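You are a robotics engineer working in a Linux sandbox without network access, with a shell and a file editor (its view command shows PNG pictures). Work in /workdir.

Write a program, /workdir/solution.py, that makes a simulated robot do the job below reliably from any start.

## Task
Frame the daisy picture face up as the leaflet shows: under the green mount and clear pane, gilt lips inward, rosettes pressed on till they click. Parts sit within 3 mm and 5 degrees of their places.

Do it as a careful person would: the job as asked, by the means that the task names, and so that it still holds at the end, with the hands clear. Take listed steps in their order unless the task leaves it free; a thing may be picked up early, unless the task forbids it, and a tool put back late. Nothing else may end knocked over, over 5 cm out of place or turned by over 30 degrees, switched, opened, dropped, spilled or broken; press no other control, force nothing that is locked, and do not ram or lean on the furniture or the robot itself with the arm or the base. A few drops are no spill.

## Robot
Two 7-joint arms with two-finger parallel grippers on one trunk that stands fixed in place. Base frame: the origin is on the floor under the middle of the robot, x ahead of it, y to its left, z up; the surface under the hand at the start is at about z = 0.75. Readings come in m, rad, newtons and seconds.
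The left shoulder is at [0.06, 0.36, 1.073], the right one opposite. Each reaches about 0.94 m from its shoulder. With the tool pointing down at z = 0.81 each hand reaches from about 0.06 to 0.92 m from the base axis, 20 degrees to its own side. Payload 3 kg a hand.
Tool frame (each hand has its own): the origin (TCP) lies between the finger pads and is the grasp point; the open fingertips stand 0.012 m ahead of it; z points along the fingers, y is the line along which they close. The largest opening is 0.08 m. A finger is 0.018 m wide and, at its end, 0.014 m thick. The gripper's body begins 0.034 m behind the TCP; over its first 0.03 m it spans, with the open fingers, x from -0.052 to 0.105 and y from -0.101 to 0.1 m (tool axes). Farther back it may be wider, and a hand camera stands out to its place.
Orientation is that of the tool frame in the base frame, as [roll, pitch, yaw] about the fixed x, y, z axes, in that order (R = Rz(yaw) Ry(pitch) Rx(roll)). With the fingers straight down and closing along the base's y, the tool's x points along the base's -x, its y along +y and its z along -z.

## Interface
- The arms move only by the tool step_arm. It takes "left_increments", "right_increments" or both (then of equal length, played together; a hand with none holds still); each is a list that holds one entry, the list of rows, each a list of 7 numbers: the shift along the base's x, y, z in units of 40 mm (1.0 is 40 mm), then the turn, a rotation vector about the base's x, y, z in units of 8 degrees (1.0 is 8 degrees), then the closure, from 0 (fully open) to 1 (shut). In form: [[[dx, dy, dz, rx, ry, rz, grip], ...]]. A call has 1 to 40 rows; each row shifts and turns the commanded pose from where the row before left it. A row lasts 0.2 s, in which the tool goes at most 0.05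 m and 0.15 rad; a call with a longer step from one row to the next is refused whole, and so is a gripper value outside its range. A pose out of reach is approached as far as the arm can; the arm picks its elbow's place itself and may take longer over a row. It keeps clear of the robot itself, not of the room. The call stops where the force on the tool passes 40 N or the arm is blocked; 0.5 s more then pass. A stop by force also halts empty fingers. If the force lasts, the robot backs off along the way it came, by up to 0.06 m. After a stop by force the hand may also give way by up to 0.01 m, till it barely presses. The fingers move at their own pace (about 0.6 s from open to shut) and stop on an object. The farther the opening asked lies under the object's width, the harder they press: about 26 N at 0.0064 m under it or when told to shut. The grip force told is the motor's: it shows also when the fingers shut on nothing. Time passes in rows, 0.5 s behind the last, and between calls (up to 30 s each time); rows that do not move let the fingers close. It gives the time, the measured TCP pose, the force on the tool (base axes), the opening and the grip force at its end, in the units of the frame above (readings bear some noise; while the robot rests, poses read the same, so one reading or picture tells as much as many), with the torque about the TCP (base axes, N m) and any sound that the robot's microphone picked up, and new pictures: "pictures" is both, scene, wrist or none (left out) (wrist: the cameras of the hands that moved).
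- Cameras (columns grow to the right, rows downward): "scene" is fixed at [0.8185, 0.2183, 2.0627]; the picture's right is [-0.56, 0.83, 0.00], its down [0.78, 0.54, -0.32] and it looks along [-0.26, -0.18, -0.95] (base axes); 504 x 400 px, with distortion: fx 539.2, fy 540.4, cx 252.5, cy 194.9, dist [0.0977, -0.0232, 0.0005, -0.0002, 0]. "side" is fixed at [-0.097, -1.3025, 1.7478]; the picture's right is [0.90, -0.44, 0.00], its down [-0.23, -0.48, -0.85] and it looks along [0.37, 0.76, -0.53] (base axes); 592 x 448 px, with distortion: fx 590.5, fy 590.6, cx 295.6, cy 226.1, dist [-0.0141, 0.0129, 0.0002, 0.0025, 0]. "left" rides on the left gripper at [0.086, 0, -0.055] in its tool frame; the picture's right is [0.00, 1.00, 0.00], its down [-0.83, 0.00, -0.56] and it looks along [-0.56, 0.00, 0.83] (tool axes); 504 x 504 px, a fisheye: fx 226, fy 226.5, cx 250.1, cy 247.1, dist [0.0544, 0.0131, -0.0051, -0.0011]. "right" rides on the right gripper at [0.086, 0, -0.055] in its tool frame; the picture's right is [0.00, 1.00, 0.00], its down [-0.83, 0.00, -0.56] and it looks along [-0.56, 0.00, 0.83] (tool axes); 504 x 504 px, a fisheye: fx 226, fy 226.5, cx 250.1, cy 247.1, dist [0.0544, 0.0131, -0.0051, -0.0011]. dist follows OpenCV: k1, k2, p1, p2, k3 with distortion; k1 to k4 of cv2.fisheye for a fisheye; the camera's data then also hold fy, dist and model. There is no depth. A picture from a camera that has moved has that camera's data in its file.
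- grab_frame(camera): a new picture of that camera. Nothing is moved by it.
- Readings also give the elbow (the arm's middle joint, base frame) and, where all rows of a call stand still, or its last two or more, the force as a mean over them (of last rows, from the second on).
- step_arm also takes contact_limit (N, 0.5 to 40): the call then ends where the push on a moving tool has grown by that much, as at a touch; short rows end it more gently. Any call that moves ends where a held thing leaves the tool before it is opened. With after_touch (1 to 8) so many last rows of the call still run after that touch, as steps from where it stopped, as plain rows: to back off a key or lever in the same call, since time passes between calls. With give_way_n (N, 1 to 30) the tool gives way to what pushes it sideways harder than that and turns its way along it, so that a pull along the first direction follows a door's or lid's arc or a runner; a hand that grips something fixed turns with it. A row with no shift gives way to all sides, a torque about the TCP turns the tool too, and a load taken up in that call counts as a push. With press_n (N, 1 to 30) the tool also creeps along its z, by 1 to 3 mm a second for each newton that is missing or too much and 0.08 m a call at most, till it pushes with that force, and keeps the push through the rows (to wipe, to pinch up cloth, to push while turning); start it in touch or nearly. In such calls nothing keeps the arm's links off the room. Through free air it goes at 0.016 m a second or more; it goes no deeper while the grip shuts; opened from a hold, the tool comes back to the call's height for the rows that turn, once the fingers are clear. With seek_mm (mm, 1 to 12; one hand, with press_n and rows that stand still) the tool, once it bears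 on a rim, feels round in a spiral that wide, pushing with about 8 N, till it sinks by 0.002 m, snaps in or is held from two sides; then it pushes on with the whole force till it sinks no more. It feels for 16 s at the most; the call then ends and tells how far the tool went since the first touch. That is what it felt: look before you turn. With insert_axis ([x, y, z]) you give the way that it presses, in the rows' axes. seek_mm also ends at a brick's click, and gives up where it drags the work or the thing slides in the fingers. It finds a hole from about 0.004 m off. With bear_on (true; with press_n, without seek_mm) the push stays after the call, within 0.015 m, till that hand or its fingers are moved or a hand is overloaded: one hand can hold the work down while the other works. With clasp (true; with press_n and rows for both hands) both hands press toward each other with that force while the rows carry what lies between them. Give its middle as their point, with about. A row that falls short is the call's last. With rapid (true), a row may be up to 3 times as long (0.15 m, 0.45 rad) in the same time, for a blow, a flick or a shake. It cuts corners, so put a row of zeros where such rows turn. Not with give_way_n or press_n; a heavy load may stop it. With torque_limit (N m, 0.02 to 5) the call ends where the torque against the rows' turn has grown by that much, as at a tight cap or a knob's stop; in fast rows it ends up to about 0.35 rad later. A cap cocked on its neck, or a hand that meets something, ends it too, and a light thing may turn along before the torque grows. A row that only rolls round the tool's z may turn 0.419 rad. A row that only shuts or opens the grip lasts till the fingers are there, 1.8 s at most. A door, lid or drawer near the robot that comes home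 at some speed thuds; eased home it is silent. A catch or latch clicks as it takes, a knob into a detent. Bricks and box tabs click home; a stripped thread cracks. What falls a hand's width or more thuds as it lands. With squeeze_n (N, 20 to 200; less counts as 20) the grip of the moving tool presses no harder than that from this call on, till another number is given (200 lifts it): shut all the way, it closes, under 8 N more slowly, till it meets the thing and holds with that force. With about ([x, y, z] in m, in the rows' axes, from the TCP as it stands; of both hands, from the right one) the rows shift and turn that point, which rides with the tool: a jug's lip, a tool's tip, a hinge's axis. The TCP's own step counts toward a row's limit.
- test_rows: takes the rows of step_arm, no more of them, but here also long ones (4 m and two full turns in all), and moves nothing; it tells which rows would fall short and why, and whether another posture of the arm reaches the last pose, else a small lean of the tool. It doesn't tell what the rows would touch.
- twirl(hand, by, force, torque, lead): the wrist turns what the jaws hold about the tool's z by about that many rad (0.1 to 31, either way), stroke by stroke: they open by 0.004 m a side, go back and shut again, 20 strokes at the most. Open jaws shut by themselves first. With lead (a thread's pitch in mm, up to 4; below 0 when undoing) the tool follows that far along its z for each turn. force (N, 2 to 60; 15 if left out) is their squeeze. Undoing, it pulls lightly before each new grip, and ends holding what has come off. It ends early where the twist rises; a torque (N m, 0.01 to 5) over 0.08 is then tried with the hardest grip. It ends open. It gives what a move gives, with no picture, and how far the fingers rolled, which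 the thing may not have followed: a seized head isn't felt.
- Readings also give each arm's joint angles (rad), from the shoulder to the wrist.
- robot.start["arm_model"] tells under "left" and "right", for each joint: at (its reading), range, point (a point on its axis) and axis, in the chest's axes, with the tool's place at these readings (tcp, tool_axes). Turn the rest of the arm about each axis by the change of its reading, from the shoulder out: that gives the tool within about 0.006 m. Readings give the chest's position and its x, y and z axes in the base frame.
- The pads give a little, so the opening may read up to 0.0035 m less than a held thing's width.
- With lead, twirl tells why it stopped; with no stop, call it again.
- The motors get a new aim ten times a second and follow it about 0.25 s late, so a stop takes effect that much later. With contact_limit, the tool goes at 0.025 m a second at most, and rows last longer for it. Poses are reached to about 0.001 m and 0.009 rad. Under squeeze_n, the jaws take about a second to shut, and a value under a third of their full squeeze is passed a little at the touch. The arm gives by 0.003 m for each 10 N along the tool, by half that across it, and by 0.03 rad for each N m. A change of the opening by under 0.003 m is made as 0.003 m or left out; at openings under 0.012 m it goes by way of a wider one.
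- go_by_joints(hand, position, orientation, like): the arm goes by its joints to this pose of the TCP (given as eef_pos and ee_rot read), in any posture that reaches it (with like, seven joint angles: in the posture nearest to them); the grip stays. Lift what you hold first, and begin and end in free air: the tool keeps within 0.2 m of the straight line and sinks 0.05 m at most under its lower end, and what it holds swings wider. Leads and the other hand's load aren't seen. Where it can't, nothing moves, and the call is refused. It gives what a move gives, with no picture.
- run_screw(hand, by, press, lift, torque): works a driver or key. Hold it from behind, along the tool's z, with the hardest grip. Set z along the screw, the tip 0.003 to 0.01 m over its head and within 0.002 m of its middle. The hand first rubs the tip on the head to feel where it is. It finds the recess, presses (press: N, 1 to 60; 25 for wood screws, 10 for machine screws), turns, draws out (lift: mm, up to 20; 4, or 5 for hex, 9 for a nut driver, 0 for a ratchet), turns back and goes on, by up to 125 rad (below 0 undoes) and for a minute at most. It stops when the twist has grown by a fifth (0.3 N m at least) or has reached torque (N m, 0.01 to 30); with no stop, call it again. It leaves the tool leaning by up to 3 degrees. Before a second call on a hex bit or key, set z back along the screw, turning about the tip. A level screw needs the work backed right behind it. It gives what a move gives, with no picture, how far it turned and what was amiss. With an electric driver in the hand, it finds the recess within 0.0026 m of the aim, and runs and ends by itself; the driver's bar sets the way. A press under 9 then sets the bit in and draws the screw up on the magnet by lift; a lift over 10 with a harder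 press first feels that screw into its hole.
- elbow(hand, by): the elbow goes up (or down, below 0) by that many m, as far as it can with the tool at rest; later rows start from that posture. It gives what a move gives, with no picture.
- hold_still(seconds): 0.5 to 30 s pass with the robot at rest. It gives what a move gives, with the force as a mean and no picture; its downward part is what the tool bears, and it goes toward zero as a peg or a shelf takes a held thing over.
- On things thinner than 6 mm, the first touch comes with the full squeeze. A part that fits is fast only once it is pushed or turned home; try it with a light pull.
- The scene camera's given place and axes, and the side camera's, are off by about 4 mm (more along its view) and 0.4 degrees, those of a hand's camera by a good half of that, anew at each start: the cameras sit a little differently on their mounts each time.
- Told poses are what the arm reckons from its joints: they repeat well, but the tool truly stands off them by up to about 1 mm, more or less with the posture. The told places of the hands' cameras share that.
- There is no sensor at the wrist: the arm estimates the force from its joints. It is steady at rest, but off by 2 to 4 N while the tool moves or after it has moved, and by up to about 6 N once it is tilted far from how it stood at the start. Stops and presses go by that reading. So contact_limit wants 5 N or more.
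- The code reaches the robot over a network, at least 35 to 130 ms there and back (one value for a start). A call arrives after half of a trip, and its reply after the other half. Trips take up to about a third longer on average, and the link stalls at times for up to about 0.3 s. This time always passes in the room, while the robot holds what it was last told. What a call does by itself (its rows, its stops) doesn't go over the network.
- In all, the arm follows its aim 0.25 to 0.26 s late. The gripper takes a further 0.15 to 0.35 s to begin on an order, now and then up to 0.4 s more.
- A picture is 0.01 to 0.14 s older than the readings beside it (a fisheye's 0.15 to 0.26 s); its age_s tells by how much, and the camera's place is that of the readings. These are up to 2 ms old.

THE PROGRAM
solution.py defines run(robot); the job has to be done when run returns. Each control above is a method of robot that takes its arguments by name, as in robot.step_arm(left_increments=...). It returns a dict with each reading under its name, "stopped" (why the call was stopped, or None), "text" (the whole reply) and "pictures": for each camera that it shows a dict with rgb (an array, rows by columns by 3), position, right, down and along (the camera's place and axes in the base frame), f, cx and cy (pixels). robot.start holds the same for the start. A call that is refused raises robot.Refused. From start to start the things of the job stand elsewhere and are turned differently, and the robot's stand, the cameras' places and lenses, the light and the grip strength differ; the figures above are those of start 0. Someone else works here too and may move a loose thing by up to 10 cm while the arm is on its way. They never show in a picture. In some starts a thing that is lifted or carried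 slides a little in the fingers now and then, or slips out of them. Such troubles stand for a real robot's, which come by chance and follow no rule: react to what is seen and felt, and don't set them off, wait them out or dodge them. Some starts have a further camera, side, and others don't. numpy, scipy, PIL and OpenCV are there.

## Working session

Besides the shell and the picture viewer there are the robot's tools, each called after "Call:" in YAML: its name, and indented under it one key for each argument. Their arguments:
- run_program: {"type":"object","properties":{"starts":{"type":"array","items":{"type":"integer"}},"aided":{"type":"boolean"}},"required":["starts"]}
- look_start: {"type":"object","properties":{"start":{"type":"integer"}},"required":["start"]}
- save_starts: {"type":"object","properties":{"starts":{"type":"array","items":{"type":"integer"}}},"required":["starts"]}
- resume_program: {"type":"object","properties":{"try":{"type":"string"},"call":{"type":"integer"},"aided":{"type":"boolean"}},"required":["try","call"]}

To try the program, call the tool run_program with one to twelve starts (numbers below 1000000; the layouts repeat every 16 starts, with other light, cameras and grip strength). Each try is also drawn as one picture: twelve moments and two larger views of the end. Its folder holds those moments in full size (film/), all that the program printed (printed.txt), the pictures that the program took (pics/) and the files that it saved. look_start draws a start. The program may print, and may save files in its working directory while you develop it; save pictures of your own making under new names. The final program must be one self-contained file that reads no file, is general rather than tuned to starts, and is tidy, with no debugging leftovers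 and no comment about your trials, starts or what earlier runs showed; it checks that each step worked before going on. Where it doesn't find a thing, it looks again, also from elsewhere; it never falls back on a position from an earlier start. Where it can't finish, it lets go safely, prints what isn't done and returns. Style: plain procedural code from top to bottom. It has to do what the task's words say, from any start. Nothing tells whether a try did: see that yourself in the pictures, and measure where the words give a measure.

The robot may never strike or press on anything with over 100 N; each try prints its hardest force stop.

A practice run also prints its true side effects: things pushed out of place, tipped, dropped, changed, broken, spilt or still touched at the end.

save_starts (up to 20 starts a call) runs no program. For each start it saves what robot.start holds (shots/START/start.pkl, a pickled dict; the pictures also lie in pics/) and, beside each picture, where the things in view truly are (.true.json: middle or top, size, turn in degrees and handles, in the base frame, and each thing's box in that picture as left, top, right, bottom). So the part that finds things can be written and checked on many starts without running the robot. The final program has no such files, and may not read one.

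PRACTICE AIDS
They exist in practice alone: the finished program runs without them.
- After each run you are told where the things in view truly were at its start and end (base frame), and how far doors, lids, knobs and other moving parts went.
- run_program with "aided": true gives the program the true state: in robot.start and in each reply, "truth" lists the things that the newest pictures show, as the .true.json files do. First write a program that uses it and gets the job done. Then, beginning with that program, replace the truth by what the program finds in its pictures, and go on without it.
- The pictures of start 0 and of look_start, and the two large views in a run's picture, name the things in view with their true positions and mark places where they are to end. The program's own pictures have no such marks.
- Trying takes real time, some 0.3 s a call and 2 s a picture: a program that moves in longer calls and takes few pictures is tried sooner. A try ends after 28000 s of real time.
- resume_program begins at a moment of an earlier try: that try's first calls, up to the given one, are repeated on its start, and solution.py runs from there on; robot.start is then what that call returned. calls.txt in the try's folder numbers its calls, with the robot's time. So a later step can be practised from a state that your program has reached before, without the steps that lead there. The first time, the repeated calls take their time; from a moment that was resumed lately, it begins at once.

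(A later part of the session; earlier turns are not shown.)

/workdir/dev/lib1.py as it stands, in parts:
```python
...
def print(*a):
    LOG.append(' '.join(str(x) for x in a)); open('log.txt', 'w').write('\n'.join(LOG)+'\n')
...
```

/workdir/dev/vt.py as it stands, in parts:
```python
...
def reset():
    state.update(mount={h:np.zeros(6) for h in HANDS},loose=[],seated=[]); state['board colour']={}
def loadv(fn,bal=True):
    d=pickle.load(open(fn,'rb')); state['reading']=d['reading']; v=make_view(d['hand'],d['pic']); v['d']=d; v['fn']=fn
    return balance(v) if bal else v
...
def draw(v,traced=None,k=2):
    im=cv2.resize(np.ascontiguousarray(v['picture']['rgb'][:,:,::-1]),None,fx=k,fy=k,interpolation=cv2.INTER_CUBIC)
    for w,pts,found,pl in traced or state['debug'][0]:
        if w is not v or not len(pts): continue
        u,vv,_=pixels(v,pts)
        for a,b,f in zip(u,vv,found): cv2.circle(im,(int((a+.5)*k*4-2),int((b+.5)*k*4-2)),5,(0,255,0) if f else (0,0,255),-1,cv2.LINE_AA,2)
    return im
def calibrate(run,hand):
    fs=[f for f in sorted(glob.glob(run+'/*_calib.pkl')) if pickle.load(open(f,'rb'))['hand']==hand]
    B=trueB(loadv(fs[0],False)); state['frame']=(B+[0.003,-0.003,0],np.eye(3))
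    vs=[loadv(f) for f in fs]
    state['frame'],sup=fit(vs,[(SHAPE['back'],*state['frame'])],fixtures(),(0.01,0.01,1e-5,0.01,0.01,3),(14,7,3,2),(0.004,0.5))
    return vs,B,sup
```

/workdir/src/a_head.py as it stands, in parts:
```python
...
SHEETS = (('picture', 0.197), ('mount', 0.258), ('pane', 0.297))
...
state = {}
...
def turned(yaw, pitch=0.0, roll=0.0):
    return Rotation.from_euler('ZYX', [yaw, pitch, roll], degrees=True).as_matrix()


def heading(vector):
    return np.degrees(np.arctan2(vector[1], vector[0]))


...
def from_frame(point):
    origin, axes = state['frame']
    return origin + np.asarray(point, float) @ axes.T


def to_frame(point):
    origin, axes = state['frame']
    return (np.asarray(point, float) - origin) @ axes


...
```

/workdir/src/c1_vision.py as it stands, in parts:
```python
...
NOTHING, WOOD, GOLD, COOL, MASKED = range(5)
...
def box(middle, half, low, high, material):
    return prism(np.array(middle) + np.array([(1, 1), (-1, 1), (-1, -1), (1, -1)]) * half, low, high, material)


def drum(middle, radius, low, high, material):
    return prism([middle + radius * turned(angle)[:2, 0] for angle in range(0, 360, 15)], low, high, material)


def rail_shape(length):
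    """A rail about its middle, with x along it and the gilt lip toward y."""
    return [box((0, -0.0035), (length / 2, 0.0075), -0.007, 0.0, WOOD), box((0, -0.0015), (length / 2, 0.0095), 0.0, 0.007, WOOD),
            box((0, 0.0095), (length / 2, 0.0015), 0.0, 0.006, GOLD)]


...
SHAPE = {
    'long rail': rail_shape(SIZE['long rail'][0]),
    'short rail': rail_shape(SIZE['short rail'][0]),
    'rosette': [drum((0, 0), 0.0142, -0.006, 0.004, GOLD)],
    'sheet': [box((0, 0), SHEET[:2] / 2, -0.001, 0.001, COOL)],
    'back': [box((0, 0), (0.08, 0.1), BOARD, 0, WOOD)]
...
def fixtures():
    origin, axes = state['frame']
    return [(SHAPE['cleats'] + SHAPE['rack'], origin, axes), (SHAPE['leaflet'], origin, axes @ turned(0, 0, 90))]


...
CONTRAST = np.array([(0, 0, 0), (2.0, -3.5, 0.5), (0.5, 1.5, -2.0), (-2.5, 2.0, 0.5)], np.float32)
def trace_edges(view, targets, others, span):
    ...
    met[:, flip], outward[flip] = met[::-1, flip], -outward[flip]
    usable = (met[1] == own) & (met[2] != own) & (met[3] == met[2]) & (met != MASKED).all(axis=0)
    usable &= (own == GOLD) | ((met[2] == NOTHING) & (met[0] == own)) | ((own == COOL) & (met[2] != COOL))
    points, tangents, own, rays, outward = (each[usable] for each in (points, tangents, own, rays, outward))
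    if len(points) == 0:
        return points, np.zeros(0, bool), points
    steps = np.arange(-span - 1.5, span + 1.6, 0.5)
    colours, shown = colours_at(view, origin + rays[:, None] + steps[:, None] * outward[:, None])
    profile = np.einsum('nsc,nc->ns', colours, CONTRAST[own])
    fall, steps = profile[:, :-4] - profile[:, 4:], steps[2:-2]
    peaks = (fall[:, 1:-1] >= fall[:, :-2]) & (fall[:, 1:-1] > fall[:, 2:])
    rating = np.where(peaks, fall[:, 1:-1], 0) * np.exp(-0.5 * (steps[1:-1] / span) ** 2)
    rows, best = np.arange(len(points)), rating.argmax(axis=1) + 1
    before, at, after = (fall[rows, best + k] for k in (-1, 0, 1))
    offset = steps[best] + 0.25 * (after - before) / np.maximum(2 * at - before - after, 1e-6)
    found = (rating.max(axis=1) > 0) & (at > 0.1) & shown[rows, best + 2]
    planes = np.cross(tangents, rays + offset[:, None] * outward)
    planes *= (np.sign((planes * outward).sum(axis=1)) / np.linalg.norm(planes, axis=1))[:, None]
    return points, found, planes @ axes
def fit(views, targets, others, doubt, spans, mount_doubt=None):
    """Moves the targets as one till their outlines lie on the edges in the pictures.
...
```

View /workdir/pics/m1.png

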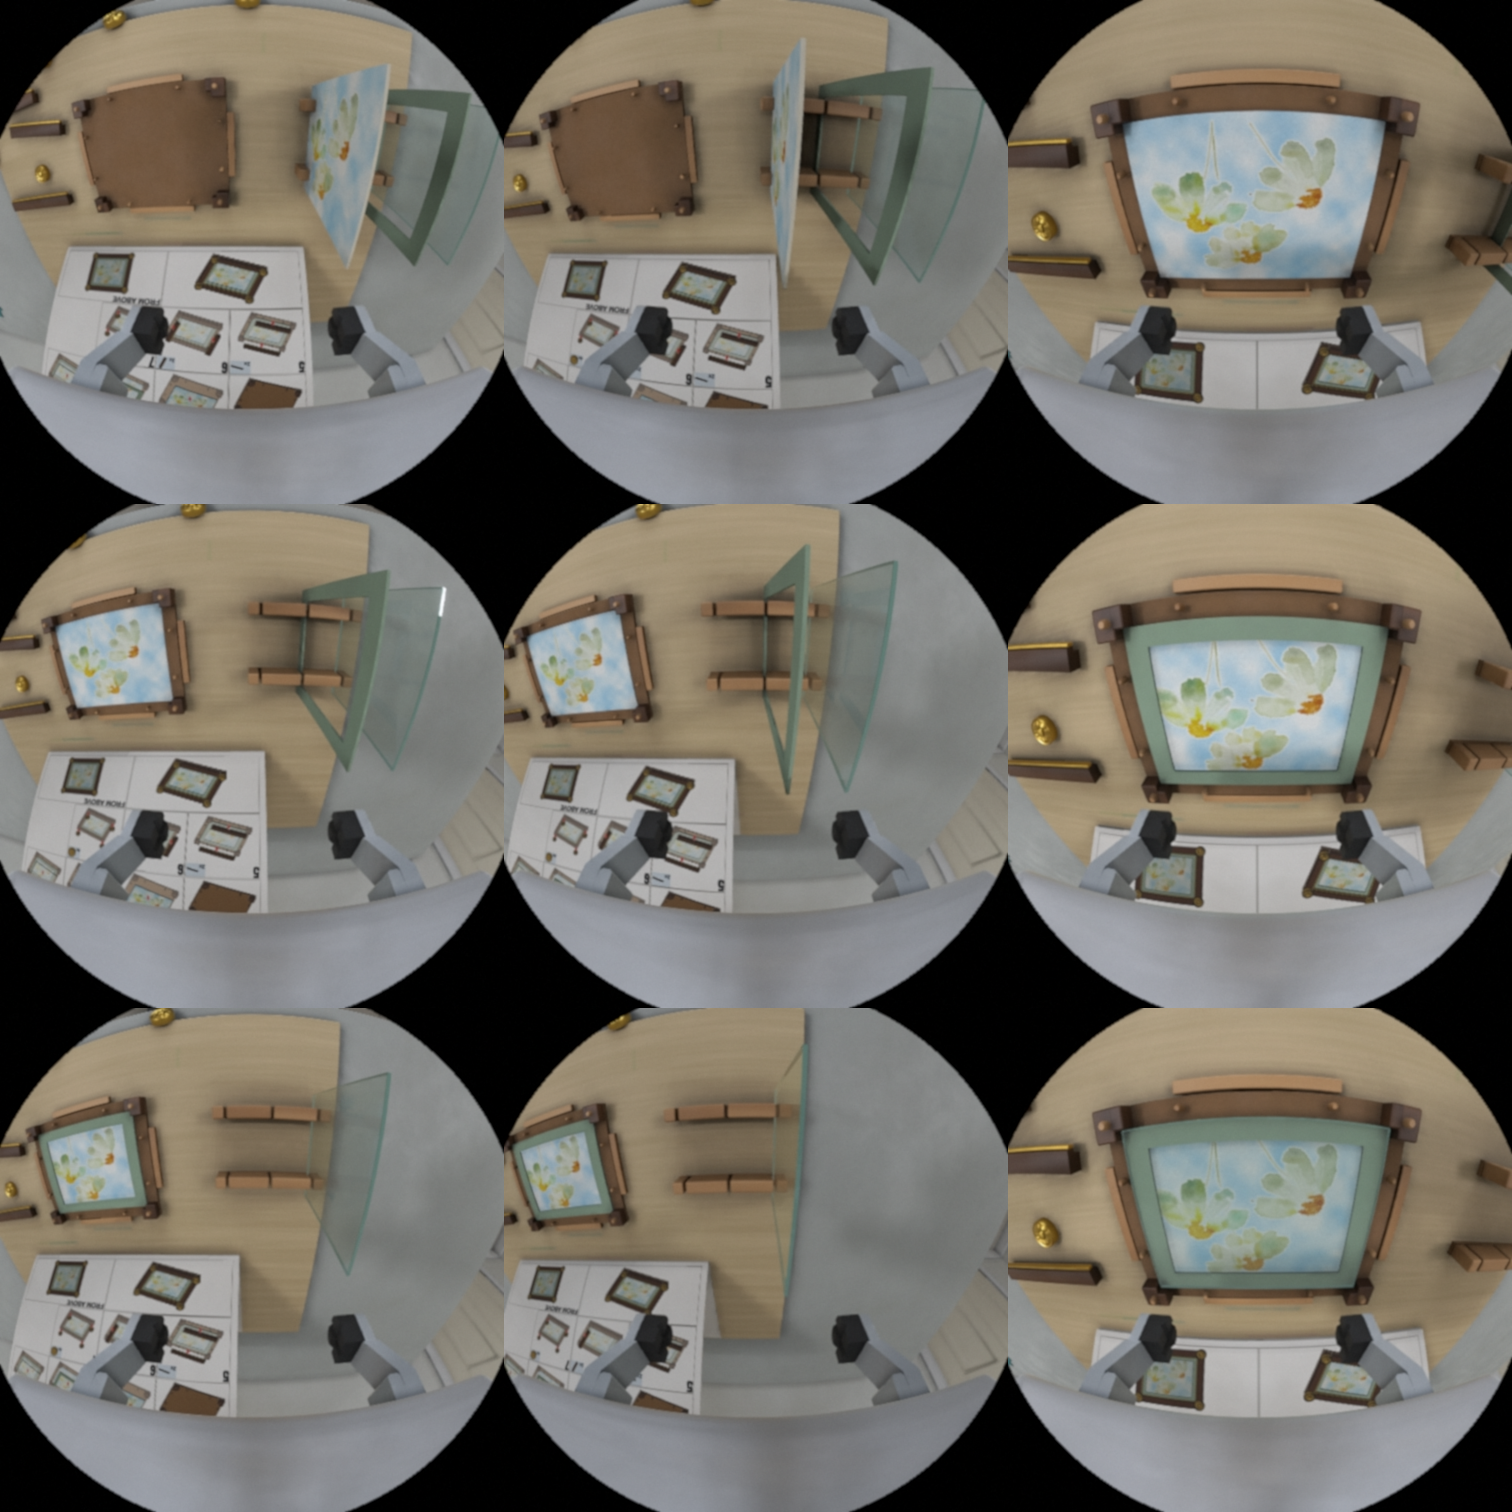

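```bash
cd /workdir && python3 - <<'E'
import re
s=open('src/c1_vision.py').read()
s=s.replace("""    return [box((0, -0.0035), (length / 2, 0.0075), -0.007, 0.0, WOOD), box((0, -0.0015), (length / 2, 0.0095), 0.0, 0.007, WOOD),
            box((0, 0.0095), (length / 2, 0.0015), 0.0, 0.006, GOLD)]""","""    strips = ((-0.0095, 0.004, -0.007, 0.0, WOOD), (-0.0109, 0.0074, 0.0, 0.0068, WOOD), (0.0074, 0.0108, 0.0005, 0.006, GOLD))
    return [box((0, (near + far) / 2), (length / 2, (far - near) / 2), *rest) for near, far, *rest in strips]""")
s=s.replace("drum((0, 0), 0.0142, -0.006, 0.004, GOLD)","drum((0, 0), 0.0142, -0.0053, 0.0033, GOLD)")
open('src/c1_vision.py','w').write(s)
E
python3 dev/t6.py; python3 dev/t4.py
cat > dev/t7.py <<'E'
exec(open('dev/vt.py').read())
ims=[]
for run in sorted(glob.glob('runs/01[01]_start*')):
    reset(); calibrate(run,'left')
    fs=sorted(glob.glob(run+'/*_sheet.pkl'))
    for k,(name,slot) in enumerate(SHEETS):
        vs=[loadv(f) for f in fs[2*k:2*k+2]]
        t=[t for t in vs[0]['d']['truth'] if name in t['name']][0]
        for dx in (0.005,-0.006):
            p=from_frame([-0.01+dx,slot,0.083]); R=state['frame'][1]@turned(0,0,90)
            (o,R),sh=fit(vs,[(SHAPE['sheet'],p,R)],fixtures(),(0.01,0.002,0.001,3,1,1),(10,5,3,2))
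            top=o+R[:,1]*0.084
            print(run[5:],name,'share %.2f'%sh,np.round((o-t['centre'])*1000,1),np.round(to_frame(top)*1000,1),'%.1f'%heading(R[:,0]),end=' | ')
        print()
        if '010_start0' in run: ims+= [draw(v,k=1) for v in vs]
cv2.imwrite('pics/m1.png',np.vstack([np.hstack(ims[0::2]),np.hstack(ims[1::2])]))
E
python3 dev/t7.py
```

```text
('end', -7, 0) 214 [-0.18  0.12  0.51]
('end', 0, 0) 233 [-0.23 -0.02  0.41]
('end', 7, 0) 426 [-0.41 -0.04  0.31]
('rail', (-10, -7), -160) 264 [-0.25  0.08  0.58]
('rail', (-11, 0), -160) 54 [0.09 0.22 0.4 ]
('rail', (-11, 0), -180) 39 [0.42 0.53 0.71]
('rail', (-11, 7), 160) 359 [-0.31 -0.04  0.21]
('rail', (-11, 7), 180) 813 [-0.03  0.15  0.31]
('rail', (-9, -7), -160) 113 [-0.11  0.13  0.34]
('rail', (11, 0), -20) 169 [-0.5  -0.26 -0.05]
('rail', (11, 1), -20) 208 [-0.7  -0.28 -0.11]
('rail', (11, 6), 0) 832 [-0.    0.14  0.35]
('rail', (11, 6), 20) 431 [0.19 0.43 0.63]
('rail', (7, 6), -180) 32 [-0.27  0.09  0.28]
('rail', (7, 6), 160) 377 [-0.06  0.17  0.6 ]
('ros', 'side', -20) 482 [-0.26 -0.1   0.1 ]
('ros', 'side', -40) 70 [-0.26 -0.09 -0.01]
('ros', 'side', 0) 488 [-0.18 -0.01  0.21]
('ros', 'side', 20) 313 [-0.41 -0.11  0.16]
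('ros', 'side', 40) 412 [-0.4  -0.07  0.21]
  find [-1.  2.  0.] [-1.  3.  0.] 1.00  find [-1. -2.  0.] [-1. -1. -1.] 1.00
 runs/010_start0 9 5.3 s
    BAD short rail [ 0.014 -0.079 -0.003] rating 0.74 share 0.62 [  5.5 126.1  -2.8] dyaw -4.0 lean 4/0
  find [-1.  0.  0.] [-1. -1. -0.] 0.99  find [3. 0. 0.] [ 0. -1. -5.] 0.99
 runs/010_start12 8 4.8 s
  find [-1.  4.  0.] [-2. -1. -0.] 0.99  find [3. 4. 0.] [ 1. -1. -0.] 0.99
 runs/011_start1 8 5.2 s
  find [5. 4. 0.] [4. 4. 1.] 1.00  find [ 1. -4.  0.] [ 1. -1.  0.] 1.00
 runs/011_start11 8 4.4 s
  find [1. 0. 0.] [-1. -0. -3.] 1.00  find [ 1. -4.  0.] [-1. -3.  3.] 0.99
 runs/011_start4 9 4.4 s
    BAD short rail [-0.022 -0.092 -0.006] rating 0.84 share 0.57 [ 40.1 126.3  -7. ] dyaw 75.0 lean 3/0
010_start0 picture share 0.93 [-0.3 -1.1  0.1] [-10.  196.7 167. ] 0.0 | 010_start0 picture share 0.93 [-0.3 -1.2  0.1] [-10.1 196.7 167.1] 0.0 | 
010_start0 mount share 0.80 [-0.2 -0.6  0.7] [ -9.7 258.  167.6] 0.2 | 010_start0 mount share 0.80 [-0.2 -0.6  0.6] [ -9.7 258.  167.5] 0.2 | 
010_start0 pane share 0.49 [ 0.9 -1.9 -0.1] [ -8.7 296.4 166.9] 0.1 | 010_start0 pane share 0.47 [ 0.4 -1.9 -0.1] [ -9.6 296.4 166.9] -0.0 | 
010_start12 picture share 0.96 [ 0.5  1.1 -2.4] [-10.3 198.2 164.5] -0.2 | 010_start12 picture share 0.97 [ 0.5  1.1 -2.4] [-10.3 198.2 164.5] -0.2 | 
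010_start12 mount share 0.83 [ 0.5  1.3 -0.9] [-10.  259.2 166. ] -0.0 | 010_start12 mount share 0.84 [ 0.5  1.3 -0.9] [-10.  259.2 166. ] -0.0 | 
010_start12 pane share 0.59 [ 2.1 -0.5 -0.4] [ -8.4 297.3 166.6] 0.1 | 010_start12 pane share 0.59 [ 1.6 -0.5 -0.5] [ -9.2 297.3 166.5] 0.0 | 
011_start1 picture share 0.90 [ 0.4  1.  -1.1] [ -9.4 197.5 165.9] -0.1 | 011_start1 picture share 0.90 [ 0.4  1.  -1.1] [ -9.4 197.5 165.9] -0.1 | 
011_start1 mount share 0.78 [0.4 0.9 1.5] [ -9.5 258.  168.4] 0.1 | 011_start1 mount share 0.78 [0.4 0.9 1.5] [ -9.5 258.  168.4] 0.1 | 
011_start1 pane share 0.62 [ 0.2 -0.3  1.7] [ -9.4 296.5 168.7] 0.0 | 011_start1 pane share 0.64 [-0.1 -0.3  1.7] [ -9.9 296.5 168.7] -0.0 | 
011_start11 picture share 0.95 [-0.2 -1.6  0.6] [ -9.6 197.4 167.6] -0.2 | 011_start11 picture share 0.95 [-0.2 -1.6  0.5] [ -9.6 197.4 167.5] -0.2 | 
011_start11 mount share 0.82 [-0.3 -0.2  0.7] [ -9.9 259.3 167.6] -0.0 | 011_start11 mount share 0.82 [-0.3 -0.2  0.7] [ -9.9 259.3 167.6] -0.0 | 
011_start11 pane share 0.49 [ 0.9 -1.5  0.5] [ -9.  297.7 167.5] -0.1 | 011_start11 pane share 0.49 [ 0.9 -1.5  0.6] [ -9.1 297.7 167.6] -0.2 | 
011_start4 picture share 0.96 [-0.7 -1.7  0.7] [ -9.7 196.6 167.7] 0.1 | 011_start4 picture share 0.96 [-0.8 -1.7  0.7] [ -9.8 196.6 167.7] 0.1 | 
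011_start4 mount share 0.83 [-0.7 -0.6  0.1] [ -9.5 258.5 167. ] 0.1 | 011_start4 mount share 0.83 [-0.7 -0.6  0.1] [ -9.5 258.5 167. ] 0.1 | 
011_start4 pane share 0.51 [-0.3 -2.   0.2] [ -9.5 296.4 167.2] 0.1 | 011_start4 pane share 0.51 [-0.3 -2.   0.2] [ -9.5 296.4 167.2] 0.1 | 
```

View /workdir/pics/m1.png

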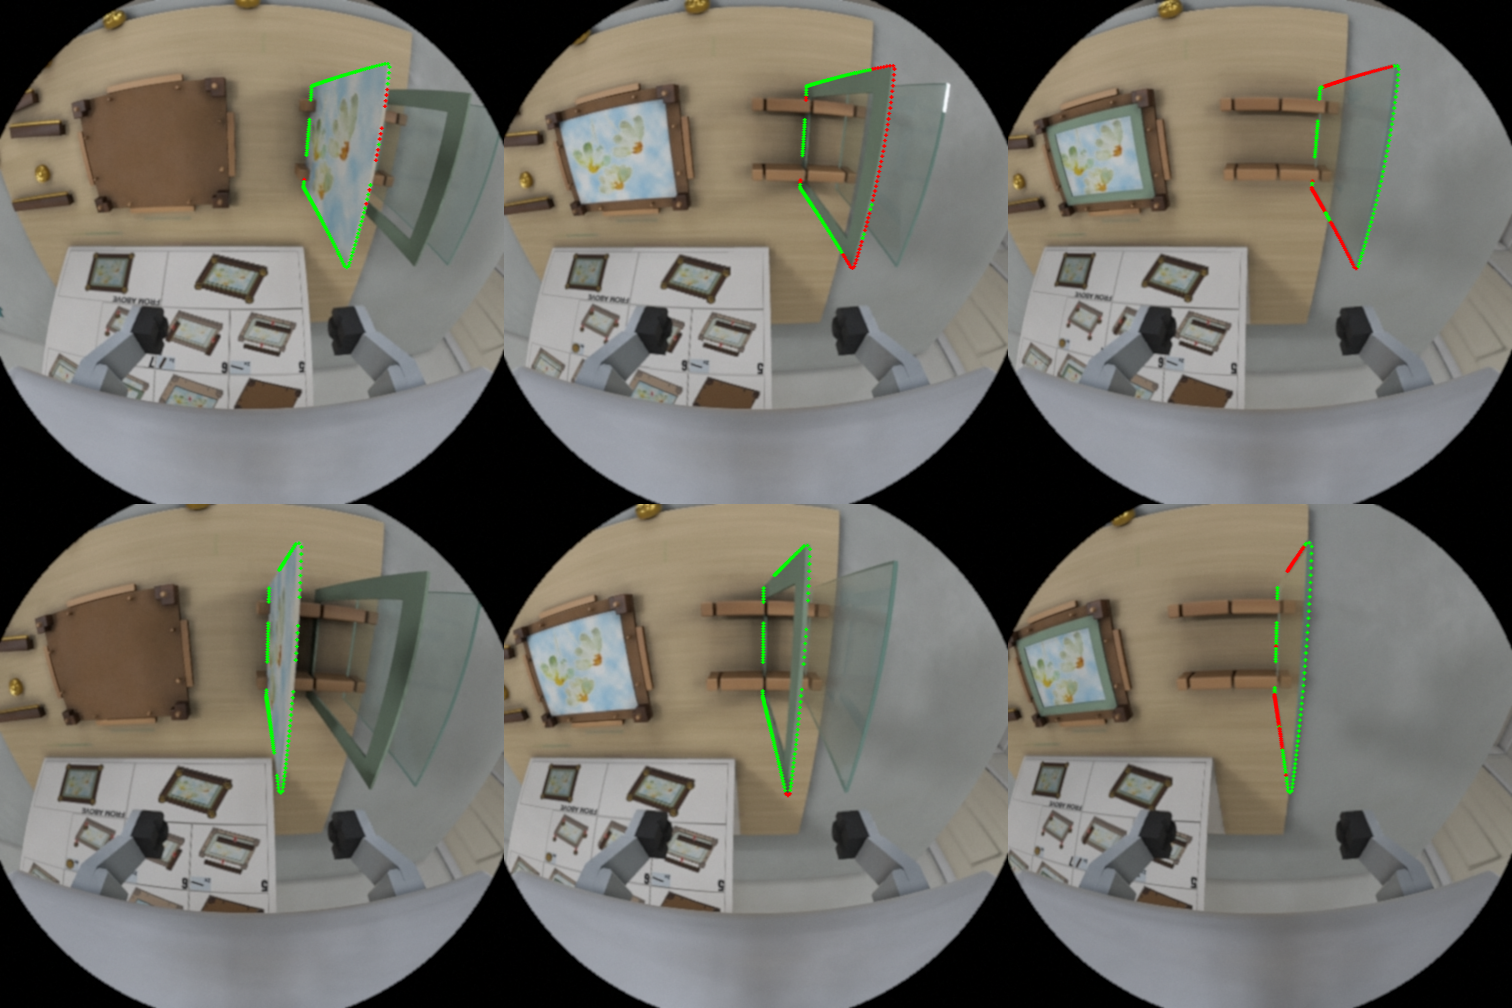

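```bash
cd /workdir && python3 - <<'E'
s=open('src/c1_vision.py').read()
old=s[s.index("    profile = np.einsum"):s.index("    peaks = (fall")]
new='''    change, steps = colours[:, :-4] - colours[:, 4:], steps[2:-2]
    fall = np.where(own[:, None] == SHEETING, 2.5 * np.linalg.norm(change / (colours[:, :-4] + colours[:, 4:]), axis=2),
                    np.einsum('nsc,nc->ns', change, CONTRAST[own]))
'''
s=s.replace(old,new).replace('COOL','SHEETING')
open('src/c1_vision.py','w').write(s)
E
python3 dev/t7.py
```

```text
010_start0 picture share 0.98 [-0.3 -1.2  1.2] [ -9.9 196.6 168.2] 0.0 | 010_start0 picture share 0.98 [-0.3 -1.2  1.2] [ -9.9 196.6 168.2] 0.0 | 
010_start0 mount share 0.87 [-0.2 -1.3 -1.3] [ -9.7 257.3 165.6] 0.2 | 010_start0 mount share 0.88 [-0.2 -1.3 -1.2] [ -9.7 257.3 165.7] 0.2 | 
010_start0 pane share 0.70 [-0.3 -2.2  0.4] [ -9.6 295.8 167.4] 0.2 | 010_start0 pane share 0.70 [-0.3 -2.2  0.5] [ -9.7 295.8 167.5] 0.2 | 
010_start12 picture share 0.99 [ 0.6  1.1 -1.9] [-10.2 198.2 165.1] -0.2 | 010_start12 picture share 0.99 [ 0.6  1.1 -1.9] [-10.2 198.2 165.1] -0.2 | 
010_start12 mount share 0.86 [ 0.3  0.1 -1.1] [-10.2 257.6 165.8] 0.0 | 010_start12 mount share 0.86 [ 0.3  0.1 -1.1] [-10.2 257.6 165.8] 0.0 | 
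010_start12 pane share 0.72 [ 0.4 -1.6  1.6] [-10.  295.7 168.6] 0.8 | 010_start12 pane share 0.72 [ 0.3 -1.6  1.6] [-10.  295.7 168.6] 0.7 | 
011_start1 picture share 0.96 [ 0.5  1.2 -0.8] [ -9.2 197.5 166.2] -0.0 | 011_start1 picture share 0.96 [ 0.5  1.2 -0.8] [ -9.2 197.5 166.2] -0.0 | 
011_start1 mount share 0.90 [ 0.3  0.9 -0.7] [ -9.5 258.  166.2] -0.0 | 011_start1 mount share 0.86 [ 0.2  1.2 -1.5] [ -9.5 258.3 165.4] -0.3 | 
011_start1 pane share 0.92 [-0.6 -0.3  1.4] [-10.2 296.7 168.4] -0.2 | 011_start1 pane share 0.92 [-0.6 -0.2  1.4] [-10.2 296.7 168.4] -0.1 | 
011_start11 picture share 0.99 [-0.1 -1.7  0.9] [ -9.6 197.4 167.9] -0.1 | 011_start11 picture share 0.99 [-0.1 -1.7  0.9] [ -9.6 197.4 167.9] -0.1 | 
011_start11 mount share 0.87 [-0.6 -1.  -1. ] [-10.  258.5 165.9] -0.1 | 011_start11 mount share 0.87 [-0.6 -1.  -1. ] [-10.  258.5 165.9] -0.1 | 
011_start11 pane share 0.74 [ 0.1 -1.4  0.4] [ -9.3 297.5 167.4] 0.1 | 011_start11 pane share 0.74 [ 0.1 -1.4  0.4] [ -9.3 297.5 167.4] 0.0 | 
011_start4 picture share 0.97 [-0.7 -1.8  1. ] [ -9.7 196.6 168. ] 0.1 | 011_start4 picture share 0.97 [-0.7 -1.8  1. ] [ -9.7 196.6 168. ] 0.1 | 
011_start4 mount share 0.87 [-1.  -1.1 -1.8] [-10.  257.8 165.1] -0.1 | 011_start4 mount share 0.88 [-1.2 -0.9 -2.4] [-10.2 258.1 164.5] -0.2 | 
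011_start4 pane share 0.73 [-0.9 -2.2  0.3] [ -9.5 296.2 167.3] 0.2 | 011_start4 pane share 0.72 [-0.9 -2.2  0.3] [ -9.5 296.2 167.3] 0.2 | 
```

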